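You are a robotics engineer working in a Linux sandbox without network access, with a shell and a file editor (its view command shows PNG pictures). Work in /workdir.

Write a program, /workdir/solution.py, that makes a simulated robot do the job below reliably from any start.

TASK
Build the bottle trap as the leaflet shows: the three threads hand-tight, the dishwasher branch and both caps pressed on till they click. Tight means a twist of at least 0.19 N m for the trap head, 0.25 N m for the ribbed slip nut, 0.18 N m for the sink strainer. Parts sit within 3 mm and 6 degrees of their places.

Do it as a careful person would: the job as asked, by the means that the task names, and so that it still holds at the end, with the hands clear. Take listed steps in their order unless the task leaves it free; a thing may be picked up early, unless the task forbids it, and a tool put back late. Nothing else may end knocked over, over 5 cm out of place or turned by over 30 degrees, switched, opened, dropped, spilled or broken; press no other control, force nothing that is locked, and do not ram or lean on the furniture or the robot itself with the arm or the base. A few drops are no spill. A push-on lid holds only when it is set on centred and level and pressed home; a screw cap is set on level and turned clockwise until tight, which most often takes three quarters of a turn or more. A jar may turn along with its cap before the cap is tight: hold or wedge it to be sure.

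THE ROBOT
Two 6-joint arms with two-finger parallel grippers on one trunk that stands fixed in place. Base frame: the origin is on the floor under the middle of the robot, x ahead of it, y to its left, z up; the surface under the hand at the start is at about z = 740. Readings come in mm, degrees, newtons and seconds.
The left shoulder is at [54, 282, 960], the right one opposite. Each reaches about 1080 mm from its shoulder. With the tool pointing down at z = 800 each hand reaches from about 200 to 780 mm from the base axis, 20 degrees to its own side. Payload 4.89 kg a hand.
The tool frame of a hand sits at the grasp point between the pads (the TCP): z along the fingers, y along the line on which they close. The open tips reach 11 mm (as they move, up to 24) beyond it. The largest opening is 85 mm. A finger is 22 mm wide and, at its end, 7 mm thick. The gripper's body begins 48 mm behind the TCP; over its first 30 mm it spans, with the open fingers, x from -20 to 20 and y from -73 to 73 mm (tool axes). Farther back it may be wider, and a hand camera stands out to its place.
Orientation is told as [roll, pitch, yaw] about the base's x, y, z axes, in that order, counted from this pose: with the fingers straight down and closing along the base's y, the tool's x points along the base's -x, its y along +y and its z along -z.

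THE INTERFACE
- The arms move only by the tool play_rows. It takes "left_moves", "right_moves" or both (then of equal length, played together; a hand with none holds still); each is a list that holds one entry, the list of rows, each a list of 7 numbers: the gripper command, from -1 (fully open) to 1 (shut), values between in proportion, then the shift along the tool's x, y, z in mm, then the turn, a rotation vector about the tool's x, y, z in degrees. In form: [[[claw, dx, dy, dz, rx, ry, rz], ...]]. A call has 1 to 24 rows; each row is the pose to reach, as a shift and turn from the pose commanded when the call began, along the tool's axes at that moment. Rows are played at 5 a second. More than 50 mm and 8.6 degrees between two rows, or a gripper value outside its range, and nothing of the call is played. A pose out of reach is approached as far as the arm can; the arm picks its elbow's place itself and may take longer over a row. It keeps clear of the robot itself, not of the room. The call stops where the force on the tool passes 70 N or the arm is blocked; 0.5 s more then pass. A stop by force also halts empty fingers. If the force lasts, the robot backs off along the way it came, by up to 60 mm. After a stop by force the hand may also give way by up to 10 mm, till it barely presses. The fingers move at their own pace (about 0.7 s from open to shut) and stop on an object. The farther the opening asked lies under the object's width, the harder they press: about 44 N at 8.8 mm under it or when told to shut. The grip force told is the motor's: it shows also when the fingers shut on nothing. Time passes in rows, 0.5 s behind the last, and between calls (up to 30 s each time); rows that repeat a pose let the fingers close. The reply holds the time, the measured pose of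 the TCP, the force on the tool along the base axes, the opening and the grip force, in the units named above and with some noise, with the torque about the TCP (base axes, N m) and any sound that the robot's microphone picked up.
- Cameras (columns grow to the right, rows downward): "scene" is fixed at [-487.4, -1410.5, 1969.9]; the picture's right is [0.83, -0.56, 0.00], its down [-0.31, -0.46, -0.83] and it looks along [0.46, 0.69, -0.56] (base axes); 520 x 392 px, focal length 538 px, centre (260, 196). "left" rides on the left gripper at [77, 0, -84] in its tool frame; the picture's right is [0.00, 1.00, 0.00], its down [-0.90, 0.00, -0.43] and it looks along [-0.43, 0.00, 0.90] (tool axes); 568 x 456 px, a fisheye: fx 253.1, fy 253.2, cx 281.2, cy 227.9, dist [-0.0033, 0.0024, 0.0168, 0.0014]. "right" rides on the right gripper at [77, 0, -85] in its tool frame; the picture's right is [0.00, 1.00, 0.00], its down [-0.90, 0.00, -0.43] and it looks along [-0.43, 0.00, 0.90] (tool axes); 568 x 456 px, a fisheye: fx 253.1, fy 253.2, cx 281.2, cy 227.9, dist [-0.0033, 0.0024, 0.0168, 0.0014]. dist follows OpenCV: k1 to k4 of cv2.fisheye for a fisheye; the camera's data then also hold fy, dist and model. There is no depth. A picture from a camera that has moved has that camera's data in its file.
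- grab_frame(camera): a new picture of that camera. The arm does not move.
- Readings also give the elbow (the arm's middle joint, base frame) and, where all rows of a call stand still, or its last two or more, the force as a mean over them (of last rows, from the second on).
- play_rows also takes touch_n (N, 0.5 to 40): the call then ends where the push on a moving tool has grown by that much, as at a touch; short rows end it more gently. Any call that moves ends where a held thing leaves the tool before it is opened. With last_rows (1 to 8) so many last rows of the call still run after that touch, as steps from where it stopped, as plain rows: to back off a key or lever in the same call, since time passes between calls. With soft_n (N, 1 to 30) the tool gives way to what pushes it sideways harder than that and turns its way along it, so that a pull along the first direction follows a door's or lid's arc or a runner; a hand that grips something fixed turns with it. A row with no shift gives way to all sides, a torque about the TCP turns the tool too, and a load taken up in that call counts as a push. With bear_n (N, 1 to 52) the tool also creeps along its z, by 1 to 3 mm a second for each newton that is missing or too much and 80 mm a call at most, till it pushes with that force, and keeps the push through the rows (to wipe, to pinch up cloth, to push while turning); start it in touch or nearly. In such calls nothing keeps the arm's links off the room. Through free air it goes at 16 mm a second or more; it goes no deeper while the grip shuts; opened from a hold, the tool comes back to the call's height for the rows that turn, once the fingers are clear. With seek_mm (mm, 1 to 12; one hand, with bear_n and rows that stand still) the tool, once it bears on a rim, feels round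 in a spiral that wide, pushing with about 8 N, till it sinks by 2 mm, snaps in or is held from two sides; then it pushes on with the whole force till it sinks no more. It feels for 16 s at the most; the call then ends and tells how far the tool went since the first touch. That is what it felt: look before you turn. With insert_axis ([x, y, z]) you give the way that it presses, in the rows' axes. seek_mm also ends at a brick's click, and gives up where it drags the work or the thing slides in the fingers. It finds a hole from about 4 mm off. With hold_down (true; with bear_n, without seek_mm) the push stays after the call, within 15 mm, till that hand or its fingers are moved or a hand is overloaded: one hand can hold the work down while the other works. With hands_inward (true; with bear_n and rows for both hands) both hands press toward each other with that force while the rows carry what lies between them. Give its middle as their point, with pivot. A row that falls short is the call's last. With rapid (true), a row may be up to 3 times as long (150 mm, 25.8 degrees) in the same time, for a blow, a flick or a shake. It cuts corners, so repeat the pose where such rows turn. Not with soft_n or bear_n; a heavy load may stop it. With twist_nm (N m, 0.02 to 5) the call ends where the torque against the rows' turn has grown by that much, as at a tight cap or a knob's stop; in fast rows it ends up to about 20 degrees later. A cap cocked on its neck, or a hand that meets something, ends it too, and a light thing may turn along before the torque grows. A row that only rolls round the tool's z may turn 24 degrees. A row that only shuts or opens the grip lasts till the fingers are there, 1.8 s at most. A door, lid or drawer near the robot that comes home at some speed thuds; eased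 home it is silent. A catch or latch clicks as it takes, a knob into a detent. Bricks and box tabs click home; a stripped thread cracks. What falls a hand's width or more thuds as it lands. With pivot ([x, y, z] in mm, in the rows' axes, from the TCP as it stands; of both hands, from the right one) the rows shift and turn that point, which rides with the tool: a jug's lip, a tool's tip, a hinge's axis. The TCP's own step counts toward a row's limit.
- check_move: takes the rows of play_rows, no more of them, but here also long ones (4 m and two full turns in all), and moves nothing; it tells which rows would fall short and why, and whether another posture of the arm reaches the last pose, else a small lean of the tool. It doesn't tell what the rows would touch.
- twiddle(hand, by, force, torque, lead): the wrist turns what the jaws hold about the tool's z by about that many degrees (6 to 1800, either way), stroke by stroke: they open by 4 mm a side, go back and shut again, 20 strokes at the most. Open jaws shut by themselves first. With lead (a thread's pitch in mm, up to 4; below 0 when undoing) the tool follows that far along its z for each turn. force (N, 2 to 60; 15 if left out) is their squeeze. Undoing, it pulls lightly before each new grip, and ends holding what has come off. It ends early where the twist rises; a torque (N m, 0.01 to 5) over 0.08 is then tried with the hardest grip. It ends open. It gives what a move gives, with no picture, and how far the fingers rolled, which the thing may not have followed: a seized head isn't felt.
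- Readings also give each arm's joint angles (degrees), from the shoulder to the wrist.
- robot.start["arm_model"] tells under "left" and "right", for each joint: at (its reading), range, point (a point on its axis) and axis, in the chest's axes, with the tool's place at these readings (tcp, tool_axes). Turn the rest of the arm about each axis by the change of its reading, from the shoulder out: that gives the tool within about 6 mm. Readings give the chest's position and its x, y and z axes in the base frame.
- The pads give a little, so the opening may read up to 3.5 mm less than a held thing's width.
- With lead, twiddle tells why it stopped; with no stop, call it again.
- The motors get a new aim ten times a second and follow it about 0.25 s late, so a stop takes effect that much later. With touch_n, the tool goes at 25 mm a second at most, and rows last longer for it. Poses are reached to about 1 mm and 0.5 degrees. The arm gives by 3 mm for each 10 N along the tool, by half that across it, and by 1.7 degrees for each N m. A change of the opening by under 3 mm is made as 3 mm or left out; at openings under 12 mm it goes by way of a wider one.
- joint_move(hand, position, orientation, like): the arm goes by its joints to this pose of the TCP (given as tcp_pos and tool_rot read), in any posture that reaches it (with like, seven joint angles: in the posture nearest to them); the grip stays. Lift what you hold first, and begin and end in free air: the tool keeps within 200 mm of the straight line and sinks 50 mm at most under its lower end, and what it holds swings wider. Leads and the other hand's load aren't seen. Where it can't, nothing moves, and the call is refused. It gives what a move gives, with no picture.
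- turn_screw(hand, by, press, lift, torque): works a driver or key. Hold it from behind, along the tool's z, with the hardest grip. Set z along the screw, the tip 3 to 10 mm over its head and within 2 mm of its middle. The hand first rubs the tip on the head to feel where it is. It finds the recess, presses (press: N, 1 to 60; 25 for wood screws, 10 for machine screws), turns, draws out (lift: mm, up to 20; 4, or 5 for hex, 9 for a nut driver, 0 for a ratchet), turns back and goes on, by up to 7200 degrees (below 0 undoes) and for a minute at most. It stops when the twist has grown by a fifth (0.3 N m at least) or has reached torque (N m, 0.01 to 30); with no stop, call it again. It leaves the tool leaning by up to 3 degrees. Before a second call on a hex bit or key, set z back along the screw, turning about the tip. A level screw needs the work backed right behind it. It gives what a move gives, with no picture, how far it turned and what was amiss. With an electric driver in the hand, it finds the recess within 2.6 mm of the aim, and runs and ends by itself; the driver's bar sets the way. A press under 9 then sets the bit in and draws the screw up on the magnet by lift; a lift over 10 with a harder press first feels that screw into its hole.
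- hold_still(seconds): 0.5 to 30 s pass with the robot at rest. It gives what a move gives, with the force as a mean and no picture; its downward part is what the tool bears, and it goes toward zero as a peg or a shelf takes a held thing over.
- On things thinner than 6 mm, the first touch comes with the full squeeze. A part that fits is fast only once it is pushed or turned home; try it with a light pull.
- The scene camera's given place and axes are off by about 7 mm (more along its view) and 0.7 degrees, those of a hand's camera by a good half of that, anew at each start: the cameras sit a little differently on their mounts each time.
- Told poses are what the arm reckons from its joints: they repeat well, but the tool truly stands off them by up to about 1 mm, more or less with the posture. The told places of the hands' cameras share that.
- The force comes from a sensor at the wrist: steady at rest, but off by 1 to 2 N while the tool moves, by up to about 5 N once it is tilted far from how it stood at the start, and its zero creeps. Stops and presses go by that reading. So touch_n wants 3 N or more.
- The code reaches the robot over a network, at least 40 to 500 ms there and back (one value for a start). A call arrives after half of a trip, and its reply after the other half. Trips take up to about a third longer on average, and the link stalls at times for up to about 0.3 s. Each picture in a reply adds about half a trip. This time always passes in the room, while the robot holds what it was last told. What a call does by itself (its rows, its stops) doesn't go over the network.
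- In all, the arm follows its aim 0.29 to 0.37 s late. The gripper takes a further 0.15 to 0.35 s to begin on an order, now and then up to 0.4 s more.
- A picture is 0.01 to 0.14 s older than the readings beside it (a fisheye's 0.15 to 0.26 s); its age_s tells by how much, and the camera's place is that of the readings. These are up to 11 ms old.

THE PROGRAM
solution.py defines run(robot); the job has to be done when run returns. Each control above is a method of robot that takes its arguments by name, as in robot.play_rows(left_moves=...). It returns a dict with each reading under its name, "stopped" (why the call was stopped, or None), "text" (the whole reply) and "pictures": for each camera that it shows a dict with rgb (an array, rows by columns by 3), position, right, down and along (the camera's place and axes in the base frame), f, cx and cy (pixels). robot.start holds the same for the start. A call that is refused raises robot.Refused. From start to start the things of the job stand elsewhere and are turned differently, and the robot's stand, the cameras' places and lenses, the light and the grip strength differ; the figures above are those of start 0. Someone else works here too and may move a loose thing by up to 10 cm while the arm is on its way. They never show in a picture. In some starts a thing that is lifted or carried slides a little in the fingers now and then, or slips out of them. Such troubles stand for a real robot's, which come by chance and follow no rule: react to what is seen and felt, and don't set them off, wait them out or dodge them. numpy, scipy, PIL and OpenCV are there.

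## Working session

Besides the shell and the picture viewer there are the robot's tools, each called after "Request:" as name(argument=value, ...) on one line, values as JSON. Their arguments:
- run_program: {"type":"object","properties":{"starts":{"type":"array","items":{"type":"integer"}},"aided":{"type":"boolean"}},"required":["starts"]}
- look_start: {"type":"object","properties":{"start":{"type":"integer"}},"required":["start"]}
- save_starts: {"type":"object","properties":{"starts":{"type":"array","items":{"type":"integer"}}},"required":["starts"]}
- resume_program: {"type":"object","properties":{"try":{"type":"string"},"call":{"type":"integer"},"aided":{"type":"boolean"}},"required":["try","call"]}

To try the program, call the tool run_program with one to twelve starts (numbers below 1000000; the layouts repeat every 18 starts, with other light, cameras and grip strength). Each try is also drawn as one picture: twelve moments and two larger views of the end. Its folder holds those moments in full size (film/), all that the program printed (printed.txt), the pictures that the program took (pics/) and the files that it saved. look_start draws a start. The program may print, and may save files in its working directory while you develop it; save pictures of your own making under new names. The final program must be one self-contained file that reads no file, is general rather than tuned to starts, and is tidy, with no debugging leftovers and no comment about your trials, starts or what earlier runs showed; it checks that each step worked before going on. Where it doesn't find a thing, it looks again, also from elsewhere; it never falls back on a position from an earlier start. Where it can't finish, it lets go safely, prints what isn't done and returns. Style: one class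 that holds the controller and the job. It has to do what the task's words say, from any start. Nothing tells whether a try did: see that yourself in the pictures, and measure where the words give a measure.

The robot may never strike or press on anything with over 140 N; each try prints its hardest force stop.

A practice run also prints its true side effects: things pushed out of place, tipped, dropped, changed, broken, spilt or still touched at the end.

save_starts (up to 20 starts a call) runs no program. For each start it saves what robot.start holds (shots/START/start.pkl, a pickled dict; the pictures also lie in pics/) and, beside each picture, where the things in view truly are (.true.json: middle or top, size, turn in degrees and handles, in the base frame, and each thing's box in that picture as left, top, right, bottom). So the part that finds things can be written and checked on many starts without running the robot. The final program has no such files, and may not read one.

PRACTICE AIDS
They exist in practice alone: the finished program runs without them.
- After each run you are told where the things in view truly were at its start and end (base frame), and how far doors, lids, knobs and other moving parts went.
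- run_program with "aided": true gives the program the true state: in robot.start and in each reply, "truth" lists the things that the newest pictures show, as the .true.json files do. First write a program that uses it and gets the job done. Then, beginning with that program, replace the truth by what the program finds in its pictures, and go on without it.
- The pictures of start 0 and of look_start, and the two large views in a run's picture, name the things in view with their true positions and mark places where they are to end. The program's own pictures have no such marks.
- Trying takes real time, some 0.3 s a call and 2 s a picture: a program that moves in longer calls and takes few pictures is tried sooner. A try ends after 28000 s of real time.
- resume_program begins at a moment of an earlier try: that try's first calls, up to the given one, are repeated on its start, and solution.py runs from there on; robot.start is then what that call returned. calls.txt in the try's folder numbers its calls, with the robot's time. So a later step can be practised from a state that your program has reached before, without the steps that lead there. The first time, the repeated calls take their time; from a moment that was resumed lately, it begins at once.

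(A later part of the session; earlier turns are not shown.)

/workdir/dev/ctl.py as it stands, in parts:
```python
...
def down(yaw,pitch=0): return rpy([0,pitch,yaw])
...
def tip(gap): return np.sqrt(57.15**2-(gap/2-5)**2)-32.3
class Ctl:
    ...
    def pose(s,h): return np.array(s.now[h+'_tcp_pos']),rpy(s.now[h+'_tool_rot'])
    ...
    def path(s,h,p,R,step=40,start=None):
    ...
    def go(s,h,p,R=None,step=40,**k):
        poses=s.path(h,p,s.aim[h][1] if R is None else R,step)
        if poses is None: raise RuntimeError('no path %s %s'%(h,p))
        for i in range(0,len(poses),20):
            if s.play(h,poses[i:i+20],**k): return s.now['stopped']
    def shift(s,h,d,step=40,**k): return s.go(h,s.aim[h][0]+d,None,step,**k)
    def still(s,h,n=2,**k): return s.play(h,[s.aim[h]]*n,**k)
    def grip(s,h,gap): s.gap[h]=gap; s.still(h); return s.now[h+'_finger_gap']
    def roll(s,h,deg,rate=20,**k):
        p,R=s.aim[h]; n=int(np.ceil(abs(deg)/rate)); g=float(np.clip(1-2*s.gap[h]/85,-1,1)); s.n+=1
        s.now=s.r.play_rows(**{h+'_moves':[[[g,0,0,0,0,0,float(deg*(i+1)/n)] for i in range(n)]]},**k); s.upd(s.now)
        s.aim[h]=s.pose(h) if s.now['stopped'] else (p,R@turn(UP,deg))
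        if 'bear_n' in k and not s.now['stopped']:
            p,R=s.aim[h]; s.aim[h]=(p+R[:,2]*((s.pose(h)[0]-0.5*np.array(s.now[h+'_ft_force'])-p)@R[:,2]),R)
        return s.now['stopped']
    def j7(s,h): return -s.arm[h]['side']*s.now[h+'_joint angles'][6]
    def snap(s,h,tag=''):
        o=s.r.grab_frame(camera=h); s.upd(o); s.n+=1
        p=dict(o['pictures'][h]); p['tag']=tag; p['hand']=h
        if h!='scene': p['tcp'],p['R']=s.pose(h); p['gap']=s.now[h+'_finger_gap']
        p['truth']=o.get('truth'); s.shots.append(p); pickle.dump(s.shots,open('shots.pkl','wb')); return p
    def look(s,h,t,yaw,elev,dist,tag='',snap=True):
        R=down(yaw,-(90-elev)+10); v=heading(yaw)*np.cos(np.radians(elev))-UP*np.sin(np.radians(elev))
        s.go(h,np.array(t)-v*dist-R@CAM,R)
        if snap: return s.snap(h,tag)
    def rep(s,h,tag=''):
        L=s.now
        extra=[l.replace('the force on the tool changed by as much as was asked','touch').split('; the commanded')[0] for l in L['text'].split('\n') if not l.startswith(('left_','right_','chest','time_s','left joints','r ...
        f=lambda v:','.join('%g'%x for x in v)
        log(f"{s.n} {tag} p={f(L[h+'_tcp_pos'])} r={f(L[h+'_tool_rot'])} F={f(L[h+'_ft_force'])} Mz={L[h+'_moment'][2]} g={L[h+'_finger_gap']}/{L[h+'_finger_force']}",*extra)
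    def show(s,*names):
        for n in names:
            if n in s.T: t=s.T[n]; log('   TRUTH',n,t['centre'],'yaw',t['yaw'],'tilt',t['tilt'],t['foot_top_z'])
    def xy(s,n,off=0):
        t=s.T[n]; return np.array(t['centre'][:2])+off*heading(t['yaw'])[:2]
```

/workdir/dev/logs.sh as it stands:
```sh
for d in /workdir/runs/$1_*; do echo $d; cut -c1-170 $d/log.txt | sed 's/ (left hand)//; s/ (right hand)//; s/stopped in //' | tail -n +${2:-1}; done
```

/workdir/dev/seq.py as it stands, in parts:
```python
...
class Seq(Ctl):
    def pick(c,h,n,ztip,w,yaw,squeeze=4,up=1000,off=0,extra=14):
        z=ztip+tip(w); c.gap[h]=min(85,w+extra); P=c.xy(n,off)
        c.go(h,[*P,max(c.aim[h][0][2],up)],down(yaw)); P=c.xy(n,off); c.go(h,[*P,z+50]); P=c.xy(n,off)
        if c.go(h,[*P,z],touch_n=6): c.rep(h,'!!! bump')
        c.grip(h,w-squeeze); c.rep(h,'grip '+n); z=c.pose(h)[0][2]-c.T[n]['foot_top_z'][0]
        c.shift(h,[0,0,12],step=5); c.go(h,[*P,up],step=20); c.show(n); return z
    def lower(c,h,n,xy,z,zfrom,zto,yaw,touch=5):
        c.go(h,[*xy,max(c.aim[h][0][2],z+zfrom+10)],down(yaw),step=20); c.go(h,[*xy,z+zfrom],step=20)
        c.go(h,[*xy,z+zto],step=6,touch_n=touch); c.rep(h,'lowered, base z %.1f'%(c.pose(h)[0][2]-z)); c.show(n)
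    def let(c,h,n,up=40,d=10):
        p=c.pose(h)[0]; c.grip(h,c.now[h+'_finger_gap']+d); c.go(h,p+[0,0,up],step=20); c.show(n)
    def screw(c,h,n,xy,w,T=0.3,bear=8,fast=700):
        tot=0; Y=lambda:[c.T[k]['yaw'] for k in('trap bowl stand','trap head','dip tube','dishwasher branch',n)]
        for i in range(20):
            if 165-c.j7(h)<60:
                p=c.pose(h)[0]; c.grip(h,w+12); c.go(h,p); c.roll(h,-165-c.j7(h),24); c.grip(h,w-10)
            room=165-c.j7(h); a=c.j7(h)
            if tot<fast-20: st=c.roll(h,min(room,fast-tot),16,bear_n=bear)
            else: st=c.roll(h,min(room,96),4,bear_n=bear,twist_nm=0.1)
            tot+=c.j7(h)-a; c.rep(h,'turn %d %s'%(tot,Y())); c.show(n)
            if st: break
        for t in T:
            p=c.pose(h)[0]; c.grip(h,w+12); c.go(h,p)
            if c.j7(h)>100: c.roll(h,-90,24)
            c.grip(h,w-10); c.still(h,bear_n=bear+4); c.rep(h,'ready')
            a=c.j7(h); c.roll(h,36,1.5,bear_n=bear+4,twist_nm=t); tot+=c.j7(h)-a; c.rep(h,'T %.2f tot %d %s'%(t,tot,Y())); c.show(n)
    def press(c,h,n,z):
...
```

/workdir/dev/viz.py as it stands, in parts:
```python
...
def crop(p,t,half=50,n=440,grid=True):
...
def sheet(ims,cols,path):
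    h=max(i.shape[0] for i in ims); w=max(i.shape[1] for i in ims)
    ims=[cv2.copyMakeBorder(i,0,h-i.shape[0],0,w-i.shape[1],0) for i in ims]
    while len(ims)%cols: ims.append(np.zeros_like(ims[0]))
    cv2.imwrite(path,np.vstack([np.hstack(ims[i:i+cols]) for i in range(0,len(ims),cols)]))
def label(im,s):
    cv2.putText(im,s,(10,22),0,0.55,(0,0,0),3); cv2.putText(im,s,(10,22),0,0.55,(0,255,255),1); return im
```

View /tmp/a.png

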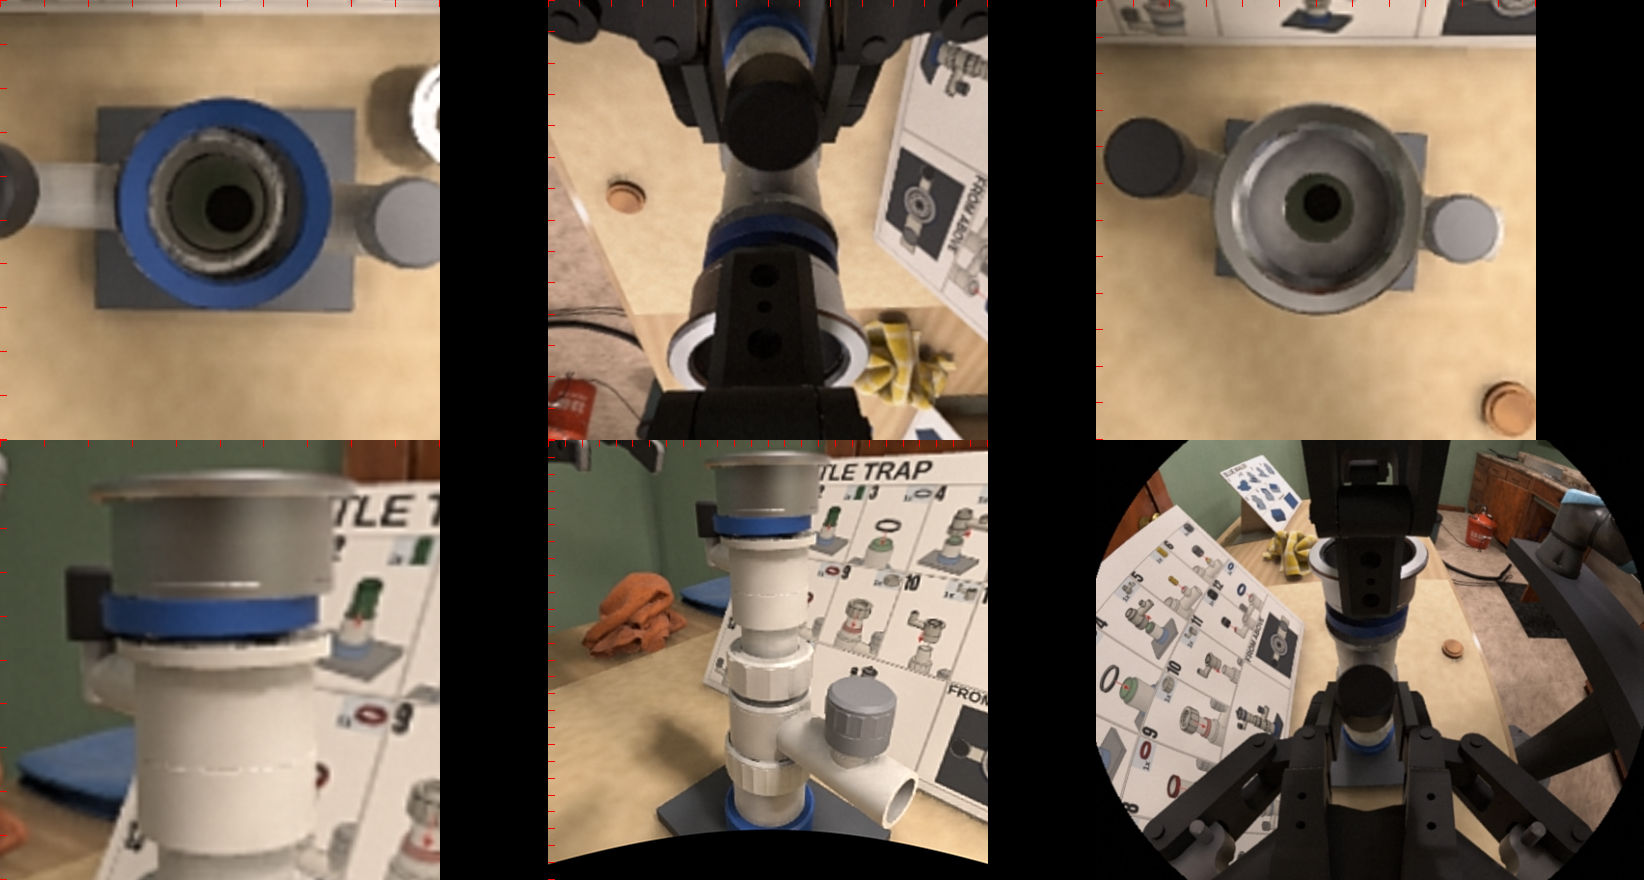

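```bash
cd /workdir; cat > /tmp/v.py <<'E'
import sys; sys.path.insert(0,'/workdir/dev')
from viz import *
S=pickle.load(open('runs/003_start0/shots.pkl','rb'))
ims=[]
for p in S:
    if any(k in p['tag'] for k in('branch','sink','gasket')):
        print(p['tag'],p['position'])
        T={t['name']:t for t in p['truth']}
        for n in T:
            if n in p['tag'] or p['tag'].split('_')[0] in n:
                ims.append(label(crop(p,T[n]['centre'],48,400)[0],p['tag'])); break
S=pickle.load(open('runs/016_start14/shots.pkl','rb'))
for p in S:
    print(p['tag'],p['position'])
    if p['tag'] in('branch',): ims.append(label(crop(p,[634,10,975],48,400)[0],p['tag']))
print(len(ims))
sheet(ims[:12],4,'/tmp/a.png')
E
python /tmp/v.py
```

```text
dishwasher branch [531.2 -17.  939.4]
dishwasher branch [434.  -14.5 918.8]
sink strainer [635.4  10.5 932.3]
sink strainer [537.3   9.7 911.6]
strainer gasket [ 536.1 -148.7  923.3]
strainer gasket [ 437.5 -149.9  902. ]
 [ 557.9   -1.1 1001.1]
branch [ 635.9   26.1 1129.2]
strainer [ 6.3470e+02 -1.0000e-01  1.1472e+03]
strainer [6.3670e+02 9.0000e-01 1.1494e+03]
side [426.4 -75.1 990.2]
7
```

View /tmp/a.png

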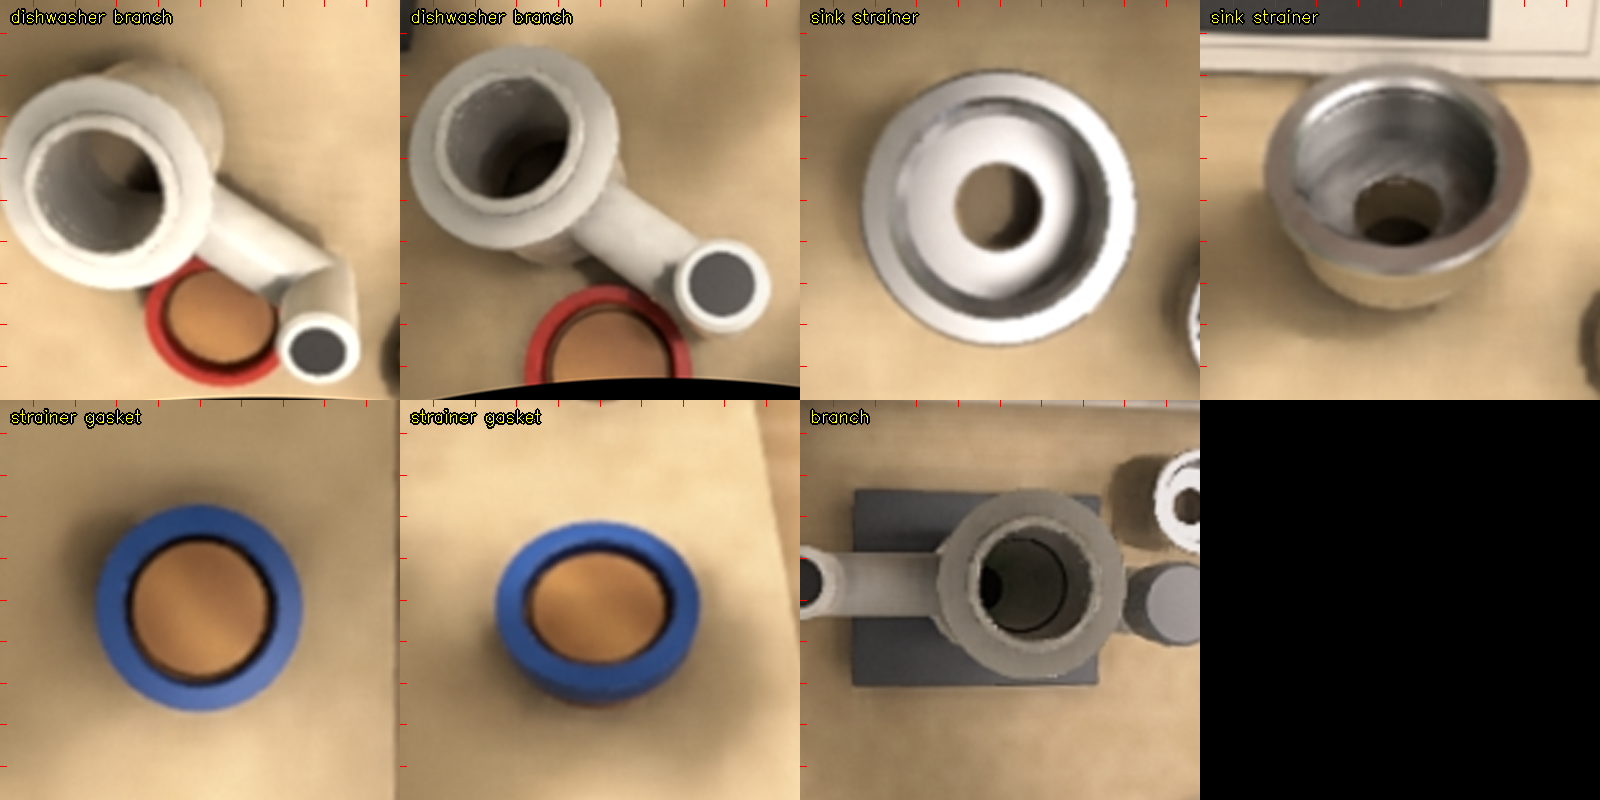

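```bash
cd /workdir; sh dev/logs.sh 016 | tail -n 62; grep -n "" runs/018_start14/calls.txt | sed -n '207,232p'
```

```text
   TRUTH spigot cap [637.0, 58.0, 971.0] yaw -39.0 tilt 1 [961.0, 982.0]
85 grip strainer gasket p=585.2,-300.1,778 r=0,0.1,0 F=0.5,0.4,-0.1 Mz=0.02 g=48.1/12.1
   TRUTH strainer gasket [585.0, -299.0, 763.0] yaw -90.0 tilt 0 [760.0, 767.0]
91 lowered, base z 971.9 p=635.3,0.5,989.9 r=0,0.1,0 F=0.1,-0.1,0.6 Mz=0.03 g=44.5/0.8 row 5: touch
   TRUTH strainer gasket [585.0, -299.0, 763.0] yaw -90.0 tilt 0 [760.0, 767.0]
   TRUTH strainer gasket [585.0, -299.0, 763.0] yaw -90.0 tilt 0 [760.0, 767.0]
97 grip sink strainer p=683.8,-121,801.6 r=0.2,-0.2,90.1 F=0.2,0.4,0.6 Mz=0.02 g=57.6/36.7
   TRUTH sink strainer [682.0, -121.0, 1058.0] yaw 95.0 tilt 0 [1038.0, 1078.0]
102 lowered, base z 965.1 p=635.9,0.7,1014.7 r=-0.1,-0.5,0 F=-0.4,0.1,-1.1 Mz=0.03 g=57.6/37.1 row 7: touch
   TRUTH sink strainer [635.0, 1.0, 985.0] yaw 5.0 tilt 0 [965.0, 1005.0]
103 turn 139 [-90.0, -95.0, 16.0, -95.0, -135.0] p=635.8,0.6,1013.8 r=0.1,-0.1,-139.7 F=-2.3,-2.8,5.6 Mz=0.05 g=57.6/36.9
   TRUTH sink strainer [636.0, 1.0, 984.0] yaw -135.0 tilt 1 [964.0, 1005.0]
108 turn 399 [-90.0, -95.0, 12.0, -99.0, -35.0] p=635,1,1010.3 r=-0.3,0,-70.1 F=-1.4,-1.7,8.2 Mz=0.04 g=56.9/34.9
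   TRUTH sink strainer [635.0, 1.0, 983.0] yaw -35.0 tilt 0 [963.0, 1003.0]
109 turn 469 [-90.0, -95.0, 10.0, -100.0, -105.0] p=635.3,0.9,1009.9 r=0.1,-0.1,-139.7 F=-0.7,-0.3,7.8 Mz=0.04 g=56.9/35.2
   TRUTH sink strainer [634.0, 1.0, 982.0] yaw -105.0 tilt 0 [962.0, 1002.0]
114 turn 565 [-90.0, -95.0, 8.0, -102.0, 159.0] p=635,0.7,1007.3 r=-0.1,0.2,94.7 F=-0.6,-1.1,8.2 Mz=0.05 g=57.6/36.3
   TRUTH sink strainer [634.0, 1.0, 982.0] yaw 159.0 tilt 0 [962.0, 1002.0]
115 turn 661 [-90.0, -95.0, 7.0, -104.0, 63.0] p=635.2,0.5,1006.8 r=-0.3,-0.3,-1.4 F=-0.7,-1.2,8 Mz=0.04 g=57.6/37.6
   TRUTH sink strainer [635.0, 1.0, 981.0] yaw 63.0 tilt 0 [961.0, 1002.0]
116 turn 757 [-90.0, -95.0, 4.0, -107.0, -33.0] p=634.8,1.1,1006.3 r=0,-0.1,-97.6 F=-0.8,-1.1,7.5 Mz=0.05 g=57.6/37.1
   TRUTH sink strainer [634.0, 1.0, 981.0] yaw -33.0 tilt 0 [961.0, 1001.0]
121 turn 853 [-90.0, -95.0, 0.0, -110.0, -129.0] p=634.6,1,1003.9 r=-0.4,0,94.7 F=0,-0.6,7.6 Mz=0.04 g=57.6/39.3
   TRUTH sink strainer [634.0, 1.0, 980.0] yaw -129.0 tilt 0 [960.0, 1001.0]
122 turn 949 [-90.0, -95.0, -2.0, -113.0, 135.0] p=634.7,0.5,1003.3 r=-0.5,-0.4,-1.3 F=0.1,-3,7.8 Mz=0.04 g=57.6/38.4
   TRUTH sink strainer [634.0, 1.0, 980.0] yaw 135.0 tilt 0 [960.0, 1000.0]
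123 turn 1045 [-90.0, -95.0, -4.0, -114.0, 39.0] p=634.4,0.6,1002.8 r=0,0,-97.3 F=0.1,-1,7.9 Mz=0.04 g=57.6/38.3
   TRUTH sink strainer [634.0, 1.0, 979.0] yaw 39.0 tilt 0 [959.0, 999.0]
128 turn 1141 [-90.0, -95.0, -64.0, -174.0, -56.0] p=634.5,1,1001.2 r=-0.4,0.2,94.3 F=0.2,0.3,8.1 Mz=0.03 g=57.2/36.5
   TRUTH sink strainer [634.0, 0.0, 979.0] yaw -56.0 tilt 0 [959.0, 999.0]
129 turn 1237 [-90.0, -95.0, -158.0, 92.0, -152.0] p=635.1,0.5,1001.2 r=-0.4,-0.3,-1.5 F=1.3,-1.2,7.7 Mz=0.1 g=57.2/37.1
   TRUTH sink strainer [633.0, 1.0, 979.0] yaw -152.0 tilt 0 [959.0, 999.0]
130 turn 1333 [-90.0, -95.0, 107.0, -4.0, 112.0] p=633.9,0.4,1000.8 r=0.3,0,-97.9 F=-0.4,-1,7.9 Mz=0.05 g=57.2/36.0
   TRUTH sink strainer [634.0, 2.0, 979.0] yaw 112.0 tilt 1 [959.0, 999.0]
135 turn 1429 [-90.0, -95.0, 11.0, -100.0, 16.0] p=634,1.3,998.8 r=-0.8,0.2,94.8 F=1.3,0.9,6.6 Mz=0.04 g=56.3/42.3
   TRUTH sink strainer [634.0, 0.0, 979.0] yaw 16.0 tilt 0 [959.0, 999.0]
136 turn 1525 [-90.0, -95.0, -85.0, 164.0, -80.0] p=634.6,0.2,998.9 r=-0.6,-0.6,-1.1 F=0.6,-1.6,7.5 Mz=0.05 g=56.3/42.5
   TRUTH sink strainer [633.0, 1.0, 979.0] yaw -80.0 tilt 1 [959.0, 999.0]
137 turn 1621 [-90.0, -95.0, 179.0, 68.0, -176.0] p=633.5,-0,998.9 r=0,-0.1,-97.4 F=-0.6,-0.9,7.7 Mz=0.06 g=56.3/42.2
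   TRUTH sink strainer [633.0, 2.0, 979.0] yaw -176.0 tilt 1 [959.0, 1000.0]
142 turn 1717 [-90.0, -95.0, 83.0, -28.0, 88.0] p=634,1.6,996.8 r=-0.6,0.1,94.8 F=1,1.9,6.8 Mz=0.05 g=57.2/36.2
   TRUTH sink strainer [634.0, 0.0, 979.0] yaw 88.0 tilt 0 [959.0, 999.0]
143 turn 1802 [-90.0, -95.0, -2.0, -113.0, 3.0] p=634.3,0.5,997.1 r=-0.4,-0.3,9.5 F=0.4,0.4,0.2 Mz=0.01 g=57.2/36.3 row 23: the torque grew by the
   TRUTH sink strainer [632.0, 1.0, 979.0] yaw 3.0 tilt 1 [959.0, 1000.0]
147 ready p=634.6,0.5,997.1 r=-0.5,-0.6,9.5 F=-1.2,-0.9,13.2 Mz=0.02 g=57.2/34.7
148 T 0.20 tot 1838 [-90.0, -95.0, -37.0, -148.0, -34.0] p=635.2,0.3,996.8 r=-0.1,-0.7,-26.2 F=-1.4,-1.6,13.5 Mz=0.08 g=57.2/34.3
   TRUTH sink strainer [635.0, 1.0, 979.0] yaw -34.0 tilt 0 [959.0, 999.0]
152 ready p=635.3,0.4,994.7 r=-0.1,-0.8,-26.3 F=-0.9,-1.2,13.6 Mz=0.03 g=57.2/42.5
153 T 0.26 tot 1874 [-90.0, -95.0, -73.0, 176.0, -70.0] p=635.1,0.2,994.6 r=0.1,-0.8,-62.4 F=-1.3,-0.8,11.4 Mz=0.09 g=56.9/41.8
   TRUTH sink strainer [635.0, 1.0, 979.0] yaw -70.0 tilt 0 [959.0, 999.0]
157 ready p=635.3,0.2,991.5 r=0.2,-0.8,-62.6 F=-1,-0.8,14 Mz=0.03 g=56.9/34.1
158 T 0.35 tot 1910 [-90.0, -95.0, -110.0, 140.0, -106.0] p=635.1,0.4,991.3 r=0.6,-0.3,-98.5 F=-0.5,0.3,12 Mz=0.0 g=56.9/34.4
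   TRUTH sink strainer [635.0, 1.0, 979.0] yaw -106.0 tilt 0 [959.0, 999.0]
163 ready p=635.6,0.5,989.3 r=-0.2,-0.8,-8.5 F=-0.6,-1.1,13.4 Mz=0.04 g=56.9/42.9
164 T 0.50 tot 1946 [-90.0, -95.0, -145.0, 104.0, -142.0] p=635.4,0.2,989.3 r=-0.1,-0.9,-44.4 F=-2.1,-0.8,11.1 Mz=0.07 g=56.9/42.4
   TRUTH sink strainer [635.0, 1.0, 979.0] yaw -142.0 tilt 0 [959.0, 999.0]
   TRUTH sink strainer [635.0, 1.0, 979.0] yaw -142.0 tilt 0 [959.0, 999.0]
172 grip strainer insert p=684.8,-220,804.1 r=0,0.3,-0.1 F=0.4,0.2,-0.2 Mz=0.04 g=16.0/16.6
   TRUTH strainer insert [684.0, -219.0, 1035.0] yaw -90.0 tilt 0 [1017.0, 1054.0]
177 lowered, base z 977.5 p=634.6,0.8,1029.6 r=0.2,-0.4,-0.1 F=0.1,0.7,0.7 Mz=0.02 g=16.0/16.8 row 8: touch
   TRUTH strainer insert [634.0, 2.0, 997.0] yaw -90.0 tilt 0 [978.0, 1015.0]
   TRUTH strainer insert [635.0, 2.0, 997.0] yaw -90.0 tilt 0 [978.0, 1015.0]
207:207 442.6 s play_rows
208:208 444.4 s play_rows
209:209 444.6 s grab_frame
210:210 448.3 s play_rows
211:211 450.7 s play_rows
212:212 453.5 s play_rows
213:213 455.1 s play_rows
214:214 456.7 s play_rows
215:215 461.1 s play_rows
216:216 466.0 s play_rows
217:217 467.6 s play_rows
218:218 469.0 s play_rows
219:219 470.6 s play_rows
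220:220 472.2 s play_rows
221:221 473.6 s play_rows
222:222 473.8 s grab_frame
223:223 477.8 s play_rows
224:224 480.1 s play_rows
225:225 483.0 s play_rows
226:226 484.6 s play_rows
227:227 486.2 s play_rows
228:228 490.8 s play_rows
229:229 494.4 s play_rows
230:230 495.9 s play_rows
231:231 497.9 s play_rows
232:232 502.1 s play_rows
```

```bash
cd /workdir; cat > solution.py <<'E'
import sys,time; sys.path.insert(0,'/workdir/dev')
from seq import *
def run(robot):
    c=Seq(robot); h='right'; c.rep(h); c.snap(h); c.show('spigot cap','dishwasher branch'); S=c.xy('dishwasher branch',20); top=978; up=top+80
    c.look(h,[*S,972],35,5,170,'side0'); c.go(h,[520,-200,1080],down(0))
    z=c.pick(h,'strainer gasket',755,48,90,squeeze=0.67,up=up); c.lower(h,'strainer gasket',S,z,top+10,top-2,90); c.let(h,'strainer gasket',60)
    c.look(h,[*S,top],0,90,150,'gasket');c.go(h,[520,-100,1080],down(0)); c.look(h,[*S,972],35,5,170,'side1'); c.go(h,[520,-100,1080],down(0))
    c.gap[h]=36
    for y in(90,20):
        c.go(h,[*S,top+30+tip(36)],down(y)); c.go(h,[*S,top+5+tip(36)]); c.go(h,[*S,top-6+tip(36)],step=1.5,touch_n=4); c.rep(h,'tips %.1f'%(c.pose(h)[0][2]-tip(36))); c.show('strainer gasket'); c.shift(h,[0,0,30]); c.show('strainer gasket')
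    c.look(h,[*S,top],0,90,150,'gasket');c.go(h,[520,-100,1080],down(0)); c.look(h,[*S,972],35,5,170,'side2'); c.go(h,[520,-100,1080],down(0))
    n='sink strainer'; z=c.pick(h,n,792-9,58,90,squeeze=10,up=up+30); c.lower(h,n,S,z,top+10,top-30,0)
    l='left'; V=c.xy('dishwasher branch',-35.5); y=c.T['dishwasher branch']['yaw']
    R=down(y+180,62); c.gap[l]=50
    p=np.array([*V,956])-R[:,2]*(tip(28)-14)
    c.go(l,p-R[:,2]*120+[0,0,30],R); c.go(l,p-R[:,2]*50); c.go(l,p,touch_n=5); c.rep(l,'straddle'); c.grip(l,24); c.rep(l)
    tot=0; Y=lambda:[c.T[k]['yaw'] for k in('trap bowl stand','trap head','dip tube','dishwasher branch',n)]
    def regrip(back):
        c.grip(h,70); c.go(h,[*S,965+z-tot/180]); c.roll(h,back,24); c.go(h,[*S,965+z-tot/180]); c.grip(h,48); c.still(h,bear_n=8)
    c.still(h,bear_n=8)
    for i in range(20):
        if 165-c.j7(h)<60: regrip(-165-c.j7(h))
        a=c.j7(h); st=c.roll(h,min(165-a,96),4,bear_n=8,twist_nm=0.15)
        tot+=c.j7(h)-a; c.rep(h,'turn %d %s'%(tot,Y())); c.show(n,'strainer gasket')
        if st: break
    for t in (0.2,0.26,0.35,0.5):
        regrip(-90 if c.j7(h)>100 else 1); c.rep(h,'ready')
        a=c.j7(h); c.roll(h,24,1,bear_n=12,twist_nm=t); tot+=c.j7(h)-a; c.rep(h,'T %.2f tot %d %s'%(t,tot,Y())); c.rep(l); c.show(n)
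    c.let(h,n,60); c.grip(l,50); c.shift(l,-R[:,2]*120); c.show('dishwasher branch','spigot cap','strainer gasket')
    c.go(h,[520,-100,1080],down(0)); c.look(h,[*S,972],35,5,170,'side3')
E
```

```text
(no output)
```

Request:
resume_program(try="runs/016_start14", call=208, aided=true)

```text
start 14: the program ran to its end; ended at 718 s after 121 calls; force stops 0; side effects: none; picture: runs/019_start14/film.png
truly, at the start (base frame, mm): catch cup middle [699.0, 122.0, 785.0], turned 156.0 degrees; bowl seal middle [495.0, 250.0, 763.0], turned -90.0 degrees; vent float middle [552.0, 164.0, 764.0], turned 35.0 degrees; dip tube middle [606.0, -375.0, 822.0], turned 21.0 degrees; slip washer middle [485.0, -140.0, 764.0], turned -90.0 degrees; strainer gasket middle [585.0, -300.0, 763.0], turned -90.0 degrees; strainer insert middle [685.0, -220.0, 770.0], turned -90.0 degrees; trap head middle [595.0, 248.0, 789.0], turned -90.0 degrees; vent cap middle [526.0, 337.0, 765.0], turned -159.0 degrees; ribbed slip nut middle [477.0, -234.0, 763.0], turned 79.0 degrees; dishwasher branch middle [498.0, -49.0, 779.0], turned -63.0 degrees; spigot cap middle [676.0, -377.0, 750.0], turned 52.0 degrees; sink strainer middle [683.0, -121.0, 772.0], turned 95.0 degrees; trap bowl stand middle [635.0, 0.0, 791.0], turned -90.0 degrees; trap parts board middle [690.0, 0.0, 761.0], turned -90.0 degrees; yellow dish towel middle [820.0, -491.0, 769.0], its own corners [[933.0, -545.0, 746.0], [835.0, -499.0, 741.0], [741.0, -443.0, 741.0], [850.0, -430.0, 741.0]], 16% lying open
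truly, at the end (base frame, mm): dip tube middle [635.0, 1.0, 859.0], turned 16.0 degrees; strainer gasket middle [634.0, 1.0, 972.0], turned -93.0 degrees; strainer insert middle [685.0, -220.0, 770.0], turned -90.0 degrees; trap head middle [631.0, -31.0, 857.0], turned -95.0 degrees; vent cap middle [629.0, -63.0, 893.0], turned -169.0 degrees; ribbed slip nut middle [634.0, 1.0, 896.0], turned 74.0 degrees; dishwasher branch middle [636.0, 21.0, 951.0], turned -95.0 degrees; spigot cap middle [639.0, 57.0, 972.0], turned -42.0 degrees; sink strainer middle [634.0, 1.0, 979.0], turned -7.0 degrees; trap bowl stand middle [634.0, 1.0, 791.0], turned -90.0 degrees; leaflet middle [839.0, 0.0, 885.0], turned -90.0 degrees; trap parts board middle [690.0, 0.0, 761.0], turned -90.0 degrees; orange t-shirt middle [809.0, 472.0, 772.0], its own corners (two of the hem, then the upper outer ends) [[805.0, 551.0, 741.0], [813.0, 479.0, 741.0], [711.0, 423.0, 741.0], [886.0, 527.0, 741.0]], the middle of its top edge [787.0, 388.0, 745.0], 20% lying open
```

```bash
cd /workdir; sh dev/logs.sh 019; cat > /tmp/v.py <<'E'
import sys; sys.path.insert(0,'/workdir/dev')
from viz import *
S=pickle.load(open('runs/019_start14/shots.pkl','rb'))
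ims=[label(crop(p,[634,0,972],42)[0],p['tag']) for p in S[1:]]
sheet(ims,3,'/tmp/a.png')
E
python /tmp/v.py
```

```text
/workdir/runs/019_start14
0  p=636.3,57.7,1052.8 r=-0.1,-0.1,-90.1 F=0.1,-0.1,-0.8 Mz=0.01 g=34.7/0.0
   TRUTH spigot cap [637.0, 58.0, 971.0] yaw -39.0 tilt 1 [961.0, 982.0]
   TRUTH dishwasher branch [635.0, 22.0, 951.0] yaw -92.0 tilt 1 [923.0, 979.0]
9 grip strainer gasket p=585,-300,776.5 r=-0.2,-0.1,89.8 F=-0.3,0,0.2 Mz=0.02 g=48.1/0.2
   TRUTH strainer gasket [585.0, -300.0, 1045.0] yaw -90.0 tilt 1 [1041.0, 1049.0]
14 lowered, base z 975.7 p=633.8,2.5,992.2 r=-0.2,-0.1,89.8 F=0,0.3,-0.3 Mz=0.02 g=48.1/0.9
   TRUTH strainer gasket [634.0, 2.0, 979.0] yaw -90.0 tilt 1 [975.0, 983.0]
   TRUTH strainer gasket [633.0, 2.0, 973.0] yaw -90.0 tilt 2 [968.0, 977.0]
25 tips 974.7 p=634.8,2,998.1 r=0.2,0,89.9 F=0,0.2,1 Mz=0.04 g=36.0/0.1 row 10: touch
   TRUTH strainer gasket [634.0, 2.0, 972.0] yaw -90.0 tilt 1 [968.0, 976.0]
   TRUTH strainer gasket [634.0, 2.0, 972.0] yaw -90.0 tilt 1 [968.0, 976.0]
29 tips 974.8 p=633.9,1.6,998.2 r=0.1,-0.1,20.2 F=-0.1,0.2,0.8 Mz=0.04 g=36.0/0.2 row 10: touch
   TRUTH strainer gasket [634.0, 2.0, 972.0] yaw -90.0 tilt 1 [968.0, 976.0]
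   TRUTH strainer gasket [634.0, 2.0, 972.0] yaw -90.0 tilt 1 [968.0, 976.0]
40 grip sink strainer p=683.4,-120.7,803.2 r=0,0.2,90.2 F=-1.1,-0.5,0.5 Mz=0.05 g=57.6/39.1
   TRUTH sink strainer [682.0, -122.0, 1057.0] yaw 95.0 tilt 0 [1037.0, 1077.0]
45 lowered, base z 965.2 p=634.5,1.1,1016.4 r=-0.2,-0.3,-0.2 F=0.5,-1.4,-1.7 Mz=0.03 g=57.6/39.3 row 7: touch
   TRUTH sink strainer [633.0, 1.0, 985.0] yaw 4.0 tilt 1 [965.0, 1006.0]
48 straddle p=635.5,65.1,961.4 r=-0.1,62.1,87.9 F=2.7,-1.7,-1.5 Mz=-0.34 g=50.4/0.1
49  p=635.5,65.2,961.5 r=-0.1,62.2,87.9 F=2.7,-1.5,-1.1 Mz=-0.33 g=24.5/0.4
51 turn 95 [-90.0, -95.0, 20.0, -90.0, -91.0] p=634.9,1.6,1015.8 r=0.4,0.3,-95.8 F=-0.3,-2.2,6.5 Mz=0.07 g=57.6/39.6
   TRUTH sink strainer [635.0, 3.0, 985.0] yaw -91.0 tilt 1 [964.0, 1005.0]
   TRUTH strainer gasket [634.0, 3.0, 972.0] yaw -88.0 tilt 1 [968.0, 976.0]
58 turn 191 [-90.0, -95.0, 21.0, -90.0, 173.0] p=635.5,2.2,1014.2 r=-0.8,-0.2,94.4 F=-0.4,-0.5,8.4 Mz=0.06 g=56.9/36.1
   TRUTH sink strainer [635.0, 2.0, 984.0] yaw 173.0 tilt 1 [963.0, 1005.0]
   TRUTH strainer gasket [634.0, 2.0, 972.0] yaw -88.0 tilt 1 [967.0, 976.0]
59 turn 287 [-90.0, -95.0, 20.0, -91.0, 77.0] p=635.3,1.3,1013.4 r=-0.6,-0.5,-1.6 F=0.2,-3.3,8 Mz=0.06 g=56.9/35.9
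   TRUTH sink strainer [634.0, 2.0, 983.0] yaw 77.0 tilt 1 [963.0, 1004.0]
   TRUTH strainer gasket [634.0, 2.0, 971.0] yaw -89.0 tilt 1 [968.0, 975.0]
60 turn 383 [-90.0, -95.0, 20.0, -90.0, -19.0] p=634.6,1.4,1012.6 r=0.2,-0.2,-97.9 F=-0.4,-3.7,7.7 Mz=0.03 g=56.9/35.7
   TRUTH sink strainer [634.0, 2.0, 983.0] yaw -19.0 tilt 1 [962.0, 1003.0]
   TRUTH strainer gasket [634.0, 2.0, 972.0] yaw -89.0 tilt 1 [968.0, 975.0]
67 turn 479 [-90.0, -95.0, 20.0, -91.0, -115.0] p=634.7,1.7,1013.1 r=-0.7,0,94.8 F=0.9,-0.5,7.5 Mz=0.05 g=57.2/36.2
   TRUTH sink strainer [634.0, 2.0, 982.0] yaw -115.0 tilt 1 [962.0, 1003.0]
   TRUTH strainer gasket [633.0, 2.0, 972.0] yaw -89.0 tilt 1 [968.0, 975.0]
68 turn 575 [-90.0, -95.0, 19.0, -91.0, 148.0] p=634.4,0.6,1012.2 r=-0.3,-0.4,-1.5 F=1.2,-1.7,7.3 Mz=0.06 g=57.2/35.4
   TRUTH sink strainer [634.0, 1.0, 982.0] yaw 148.0 tilt 0 [961.0, 1002.0]
   TRUTH strainer gasket [633.0, 1.0, 971.0] yaw -89.0 tilt 0 [968.0, 975.0]
69 turn 671 [-90.0, -95.0, 20.0, -91.0, 52.0] p=634.6,1.1,1011.7 r=0.3,0.1,-97.4 F=0.1,-1.2,7 Mz=0.05 g=57.2/35.5
   TRUTH sink strainer [634.0, 2.0, 981.0] yaw 52.0 tilt 1 [961.0, 1002.0]
   TRUTH strainer gasket [633.0, 2.0, 971.0] yaw -89.0 tilt 1 [968.0, 975.0]
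76 turn 767 [-90.0, -95.0, 20.0, -91.0, -44.0] p=634.8,1.8,1012.5 r=-0.5,0,94.4 F=0.5,-2.2,6.7 Mz=0.06 g=57.6/36.9
   TRUTH sink strainer [634.0, 2.0, 981.0] yaw -44.0 tilt 1 [960.0, 1001.0]
   TRUTH strainer gasket [634.0, 2.0, 972.0] yaw -89.0 tilt 1 [968.0, 975.0]
77 turn 863 [-90.0, -95.0, 20.0, -91.0, -140.0] p=634.8,1.2,1011.8 r=-0.7,-0.4,-1.4 F=0,-3,8.2 Mz=0.05 g=57.6/36.2
   TRUTH sink strainer [634.0, 1.0, 980.0] yaw -140.0 tilt 0 [960.0, 1000.0]
   TRUTH strainer gasket [633.0, 2.0, 971.0] yaw -89.0 tilt 0 [968.0, 975.0]
78 turn 958 [-90.0, -95.0, 20.0, -91.0, 124.0] p=634.6,1.6,1011.3 r=0,0,-97.4 F=-1.3,-3,6.3 Mz=0.05 g=57.6/36.1
   TRUTH sink strainer [634.0, 2.0, 980.0] yaw 124.0 tilt 1 [959.0, 1000.0]
   TRUTH strainer gasket [633.0, 2.0, 972.0] yaw -89.0 tilt 1 [968.0, 975.0]
85 turn 1054 [-90.0, -95.0, 20.0, -90.0, 28.0] p=634.8,1.5,1010.7 r=-0.5,-0.1,94.5 F=0,-2.1,9.2 Mz=0.05 g=58.0/38.9
   TRUTH sink strainer [634.0, 2.0, 979.0] yaw 28.0 tilt 1 [959.0, 1000.0]
   TRUTH strainer gasket [634.0, 2.0, 971.0] yaw -89.0 tilt 1 [968.0, 975.0]
86 turn 1080 [-90.0, -95.0, 21.0, -90.0, 3.0] p=635,1.4,1010.7 r=-0.8,-0.3,69.1 F=1.9,0.6,0.4 Mz=-0.13 g=58.0/39.1 row 8: the torque grew by the a
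   TRUTH sink strainer [635.0, 2.0, 979.0] yaw 3.0 tilt 1 [959.0, 999.0]
   TRUTH strainer gasket [634.0, 2.0, 972.0] yaw -88.0 tilt 1 [968.0, 975.0]
92 ready p=634,2.1,1009.8 r=-0.9,-0.3,68.7 F=-0.7,-0.9,10 Mz=0.06 g=58.0/39.2
93 T 0.20 tot 1081 [-90.0, -95.0, 18.0, -92.0, 0.0] p=633.6,1.9,1010 r=-1,-0.4,67.8 F=0.7,-0.1,0.8 Mz=0.03 g=58.0/38.8 row 3: the torque grew by t
93  p=636.3,64.4,961.4 r=-0.1,62.2,87.9 F=2.8,-1.7,-1.2 Mz=-0.35 g=24.5/0.3 row 3: the torque grew by the amount asked
   TRUTH sink strainer [633.0, 2.0, 979.0] yaw 0.0 tilt 1 [959.0, 1000.0]
99 ready p=635,2.2,1010.2 r=-1,-0.4,66.8 F=-0.6,-0.3,9.4 Mz=0.04 g=58.0/38.5
100 T 0.26 tot 1083 [-90.0, -95.0, 17.0, -93.0, -2.0] p=634.2,2.3,1010 r=-1.1,-0.6,64.4 F=-0.4,-0.1,0.8 Mz=0.07 g=58.0/38.5 row 4: the torque grew
100  p=637,64.3,961.4 r=-0.1,62.2,87.9 F=3.7,-1.9,-1.1 Mz=-0.38 g=24.5/0.2 row 4: the torque grew by the amount asked
   TRUTH sink strainer [633.0, 1.0, 979.0] yaw -2.0 tilt 0 [959.0, 999.0]
106 ready p=634.3,2.3,1010.1 r=-1.2,-0.6,63.5 F=-0.2,-0.3,9.5 Mz=0.04 g=57.6/37.7
107 T 0.35 tot 1086 [-90.0, -95.0, 16.0, -94.0, -4.0] p=634.2,2.5,1010.2 r=-1.3,-1,60.7 F=-0.4,-0.4,0.7 Mz=0.08 g=57.6/38.3 row 5: the torque grew
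107  p=638,64,961.5 r=-0.1,62.2,88 F=3.9,-1.8,-0.9 Mz=-0.35 g=24.5/1.2 row 5: the torque grew by the amount asked
   TRUTH sink strainer [633.0, 2.0, 979.0] yaw -4.0 tilt 1 [959.0, 999.0]
113 ready p=634.4,2.5,1010.3 r=-1.4,-1,59.7 F=-0.2,-0.7,9.4 Mz=0.04 g=57.6/38.3
114 T 0.50 tot 1099 [-90.0, -95.0, 14.0, -96.0, -9.0] p=634.4,2.9,1008.6 r=-1.1,-1.4,47.2 F=0.5,0.2,0.1 Mz=0.1 g=56.9/35.4 row 15: the torque grew
114  p=639.7,63.4,961.5 r=-0.1,62.2,87.9 F=4.4,-1.9,-0.5 Mz=-0.34 g=24.5/1.1 row 15: the torque grew by the amount asked
   TRUTH sink strainer [633.0, 2.0, 979.0] yaw -9.0 tilt 1 [959.0, 1000.0]
   TRUTH sink strainer [634.0, 1.0, 979.0] yaw -7.0 tilt 0 [959.0, 999.0]
   TRUTH dishwasher branch [636.0, 21.0, 951.0] yaw -95.0 tilt 0 [924.0, 978.0]
   TRUTH spigot cap [639.0, 57.0, 972.0] yaw -42.0 tilt 0 [962.0, 982.0]
   TRUTH strainer gasket [634.0, 1.0, 972.0] yaw -93.0 tilt 0 [968.0, 975.0]
```

View /tmp/a.png

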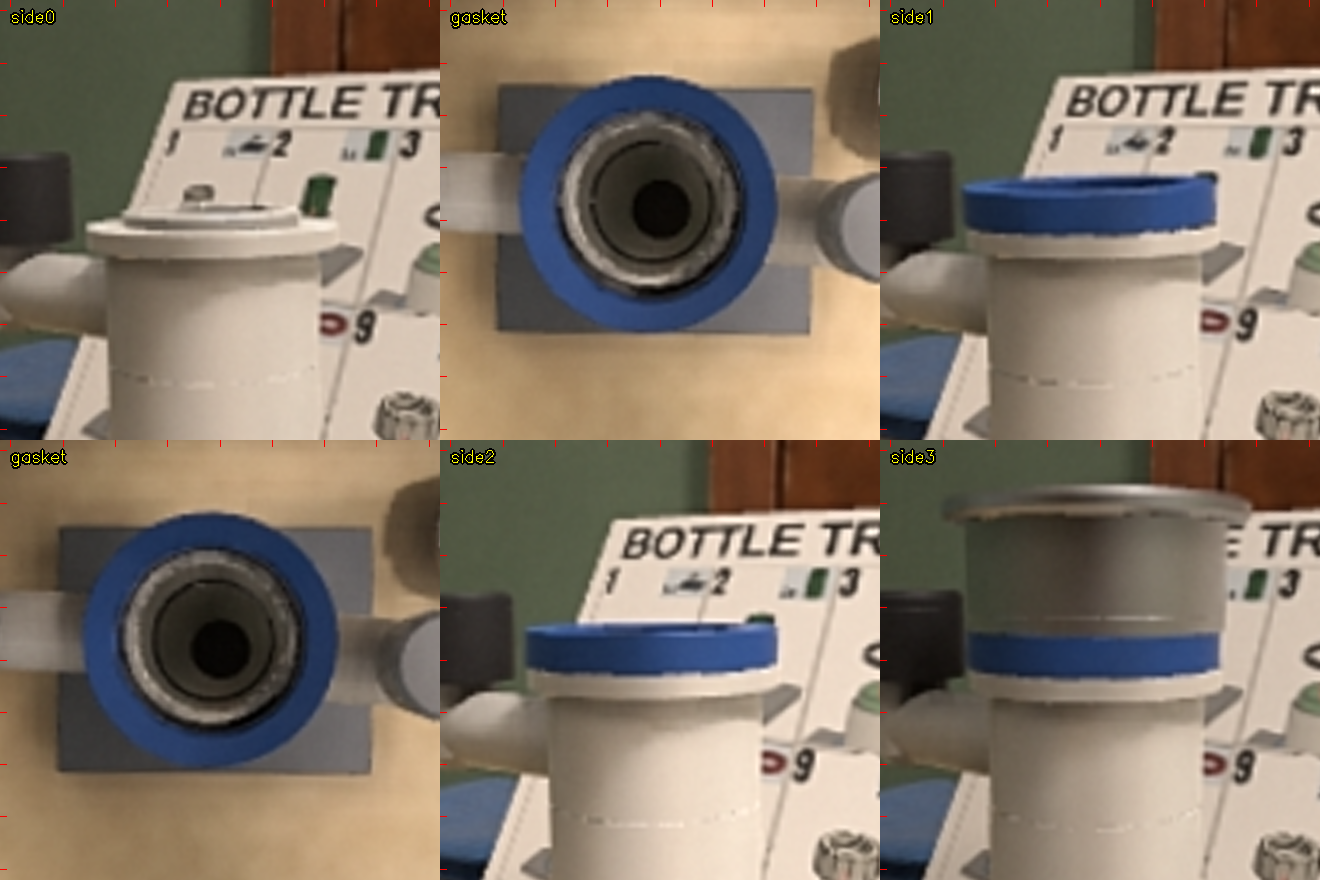

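```bash
cd /workdir; cat > /tmp/v.py <<'E'
import json,glob,numpy as np,collections
D=collections.defaultdict(list)
for s in range(18):
    T={}
    for f in glob.glob(f'shots/{s}/pics/*.true.json'):
        j=json.load(open(f)); j=j if isinstance(j,list) else j.get('things',j.get('truth'))
        for t in j: T[t['name']]=t
    S=np.array(T['trap bowl stand']['centre'])
    if s==0: print(T['trap head'])
    for n,t in T.items(): D[n].append([s,*(np.array(t['centre'])[:2]-S[:2]),t.get('foot_top_z',[0,0])[0],t.get('foot_top_z',[0,0])[1],t.get('tilt',0)])
for n,v in D.items():
    v=np.array(v); print(f'{n:22s} n={len(v)} x {v[:,1].min():.0f}..{v[:,1].max():.0f} y {v[:,2].min():.0f}..{v[:,2].max():.0f} rmin {np.hypot(v[:,1],v[:,2]).min():.0f} foot',sorted(set(v[:,3].astype(int).tolist())),'top',sorted(set(v[:,4].astype(int).tolist())))
E
python /tmp/v.py; python -c "
import pickle;s=pickle.load(open('/workdir/shots/0/start.pkl','rb'));print(s['arm_model']['left']['range'],s['arm_model']['right']['range']); print(s.keys())"
```

```text
{'name': 'trap head', 'centre': [536.0, 435.0, 775.0], 'size': [121.0, 58.0, 74.0], 'yaw': 105.0, 'tilt': 96, 'foot_top_z': [734.0, 815.0], 'box': [350, 127, 429, 187]}
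catch cup              n=18 x -187..64 y 33..159 rmin 124 foot [752] top [818]
bowl seal              n=18 x -140..-140 y 250..250 rmin 287 foot [760] top [766]
vent float             n=18 x -83..112 y 161..303 rmin 169 foot [752] top [776]
dip tube               n=18 x -147..53 y -470..-300 rmin 323 foot [733, 737, 740, 752] top [775, 778, 905, 917]
slip washer            n=18 x -150..-150 y -140..-140 rmin 205 foot [760] top [768]
strainer gasket        n=18 x -50..-50 y -300..-300 rmin 304 foot [760] top [767]
strainer insert        n=18 x -170..66 y -243..-54 rmin 178 foot [752] top [789]
trap head              n=18 x -136..28 y 167..364 rmin 167 foot [723, 728, 734, 752] top [815, 818, 826]
vent cap               n=18 x -128..51 y 194..407 rmin 199 foot [733, 737, 738, 740, 752] top [766, 773, 777, 778, 779]
ribbed slip nut        n=18 x -186..-85 y -244..19 rmin 162 foot [752] top [774]
dishwasher branch      n=18 x -138..-46 y -190..16 rmin 114 foot [752] top [806]
spigot cap             n=18 x -199..46 y -400..-327 rmin 339 foot [738, 740, 752] top [760, 767, 772]
sink strainer          n=18 x -121..50 y -140..57 rmin 116 foot [752] top [792]
yellow dish towel      n=9 x 185..185 y -491..-491 rmin 525 foot [0] top [0]
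trap bowl stand        n=18 x 0..0 y 0..0 rmin 0 foot [752] top [830]
leaflet                n=11 x 204..204 y 0..0 rmin 204 foot [752] top [1017]
trap parts board       n=14 x 55..55 y 0..0 rmin 55 foot [740] top [782]
[[-170.0, 170.0], [-95.0, 112.0], [0.0, 0.0], [2.0, 164.0], [-66.0, 273.0], [-170.0, 170.0], [-175.0, 175.0]] [[-170.0, 170.0], [-95.0, 112.0], [0.0, 0.0], [2.0, 164.0], [-66.0, 273.0], [-170.0, 170.0], [-175.0, 175.0]]
dict_keys(['stopped', 'text', 'time_s', 'left_tcp_pos', 'left_tool_rot', 'left_ft_force', 'left_moment', 'left_finger_gap', 'left_finger_force', 'left_joint angles', 'left_elbow', 'right_tcp_pos', 'right_tool_rot', 'right_ft_force', 'right_moment', 'right_finger_gap', 'right_finger_force', 'right_joint angles', 'right_elbow', 'chest position', 'chest axes', 'pictures', 'arm_model'])
```

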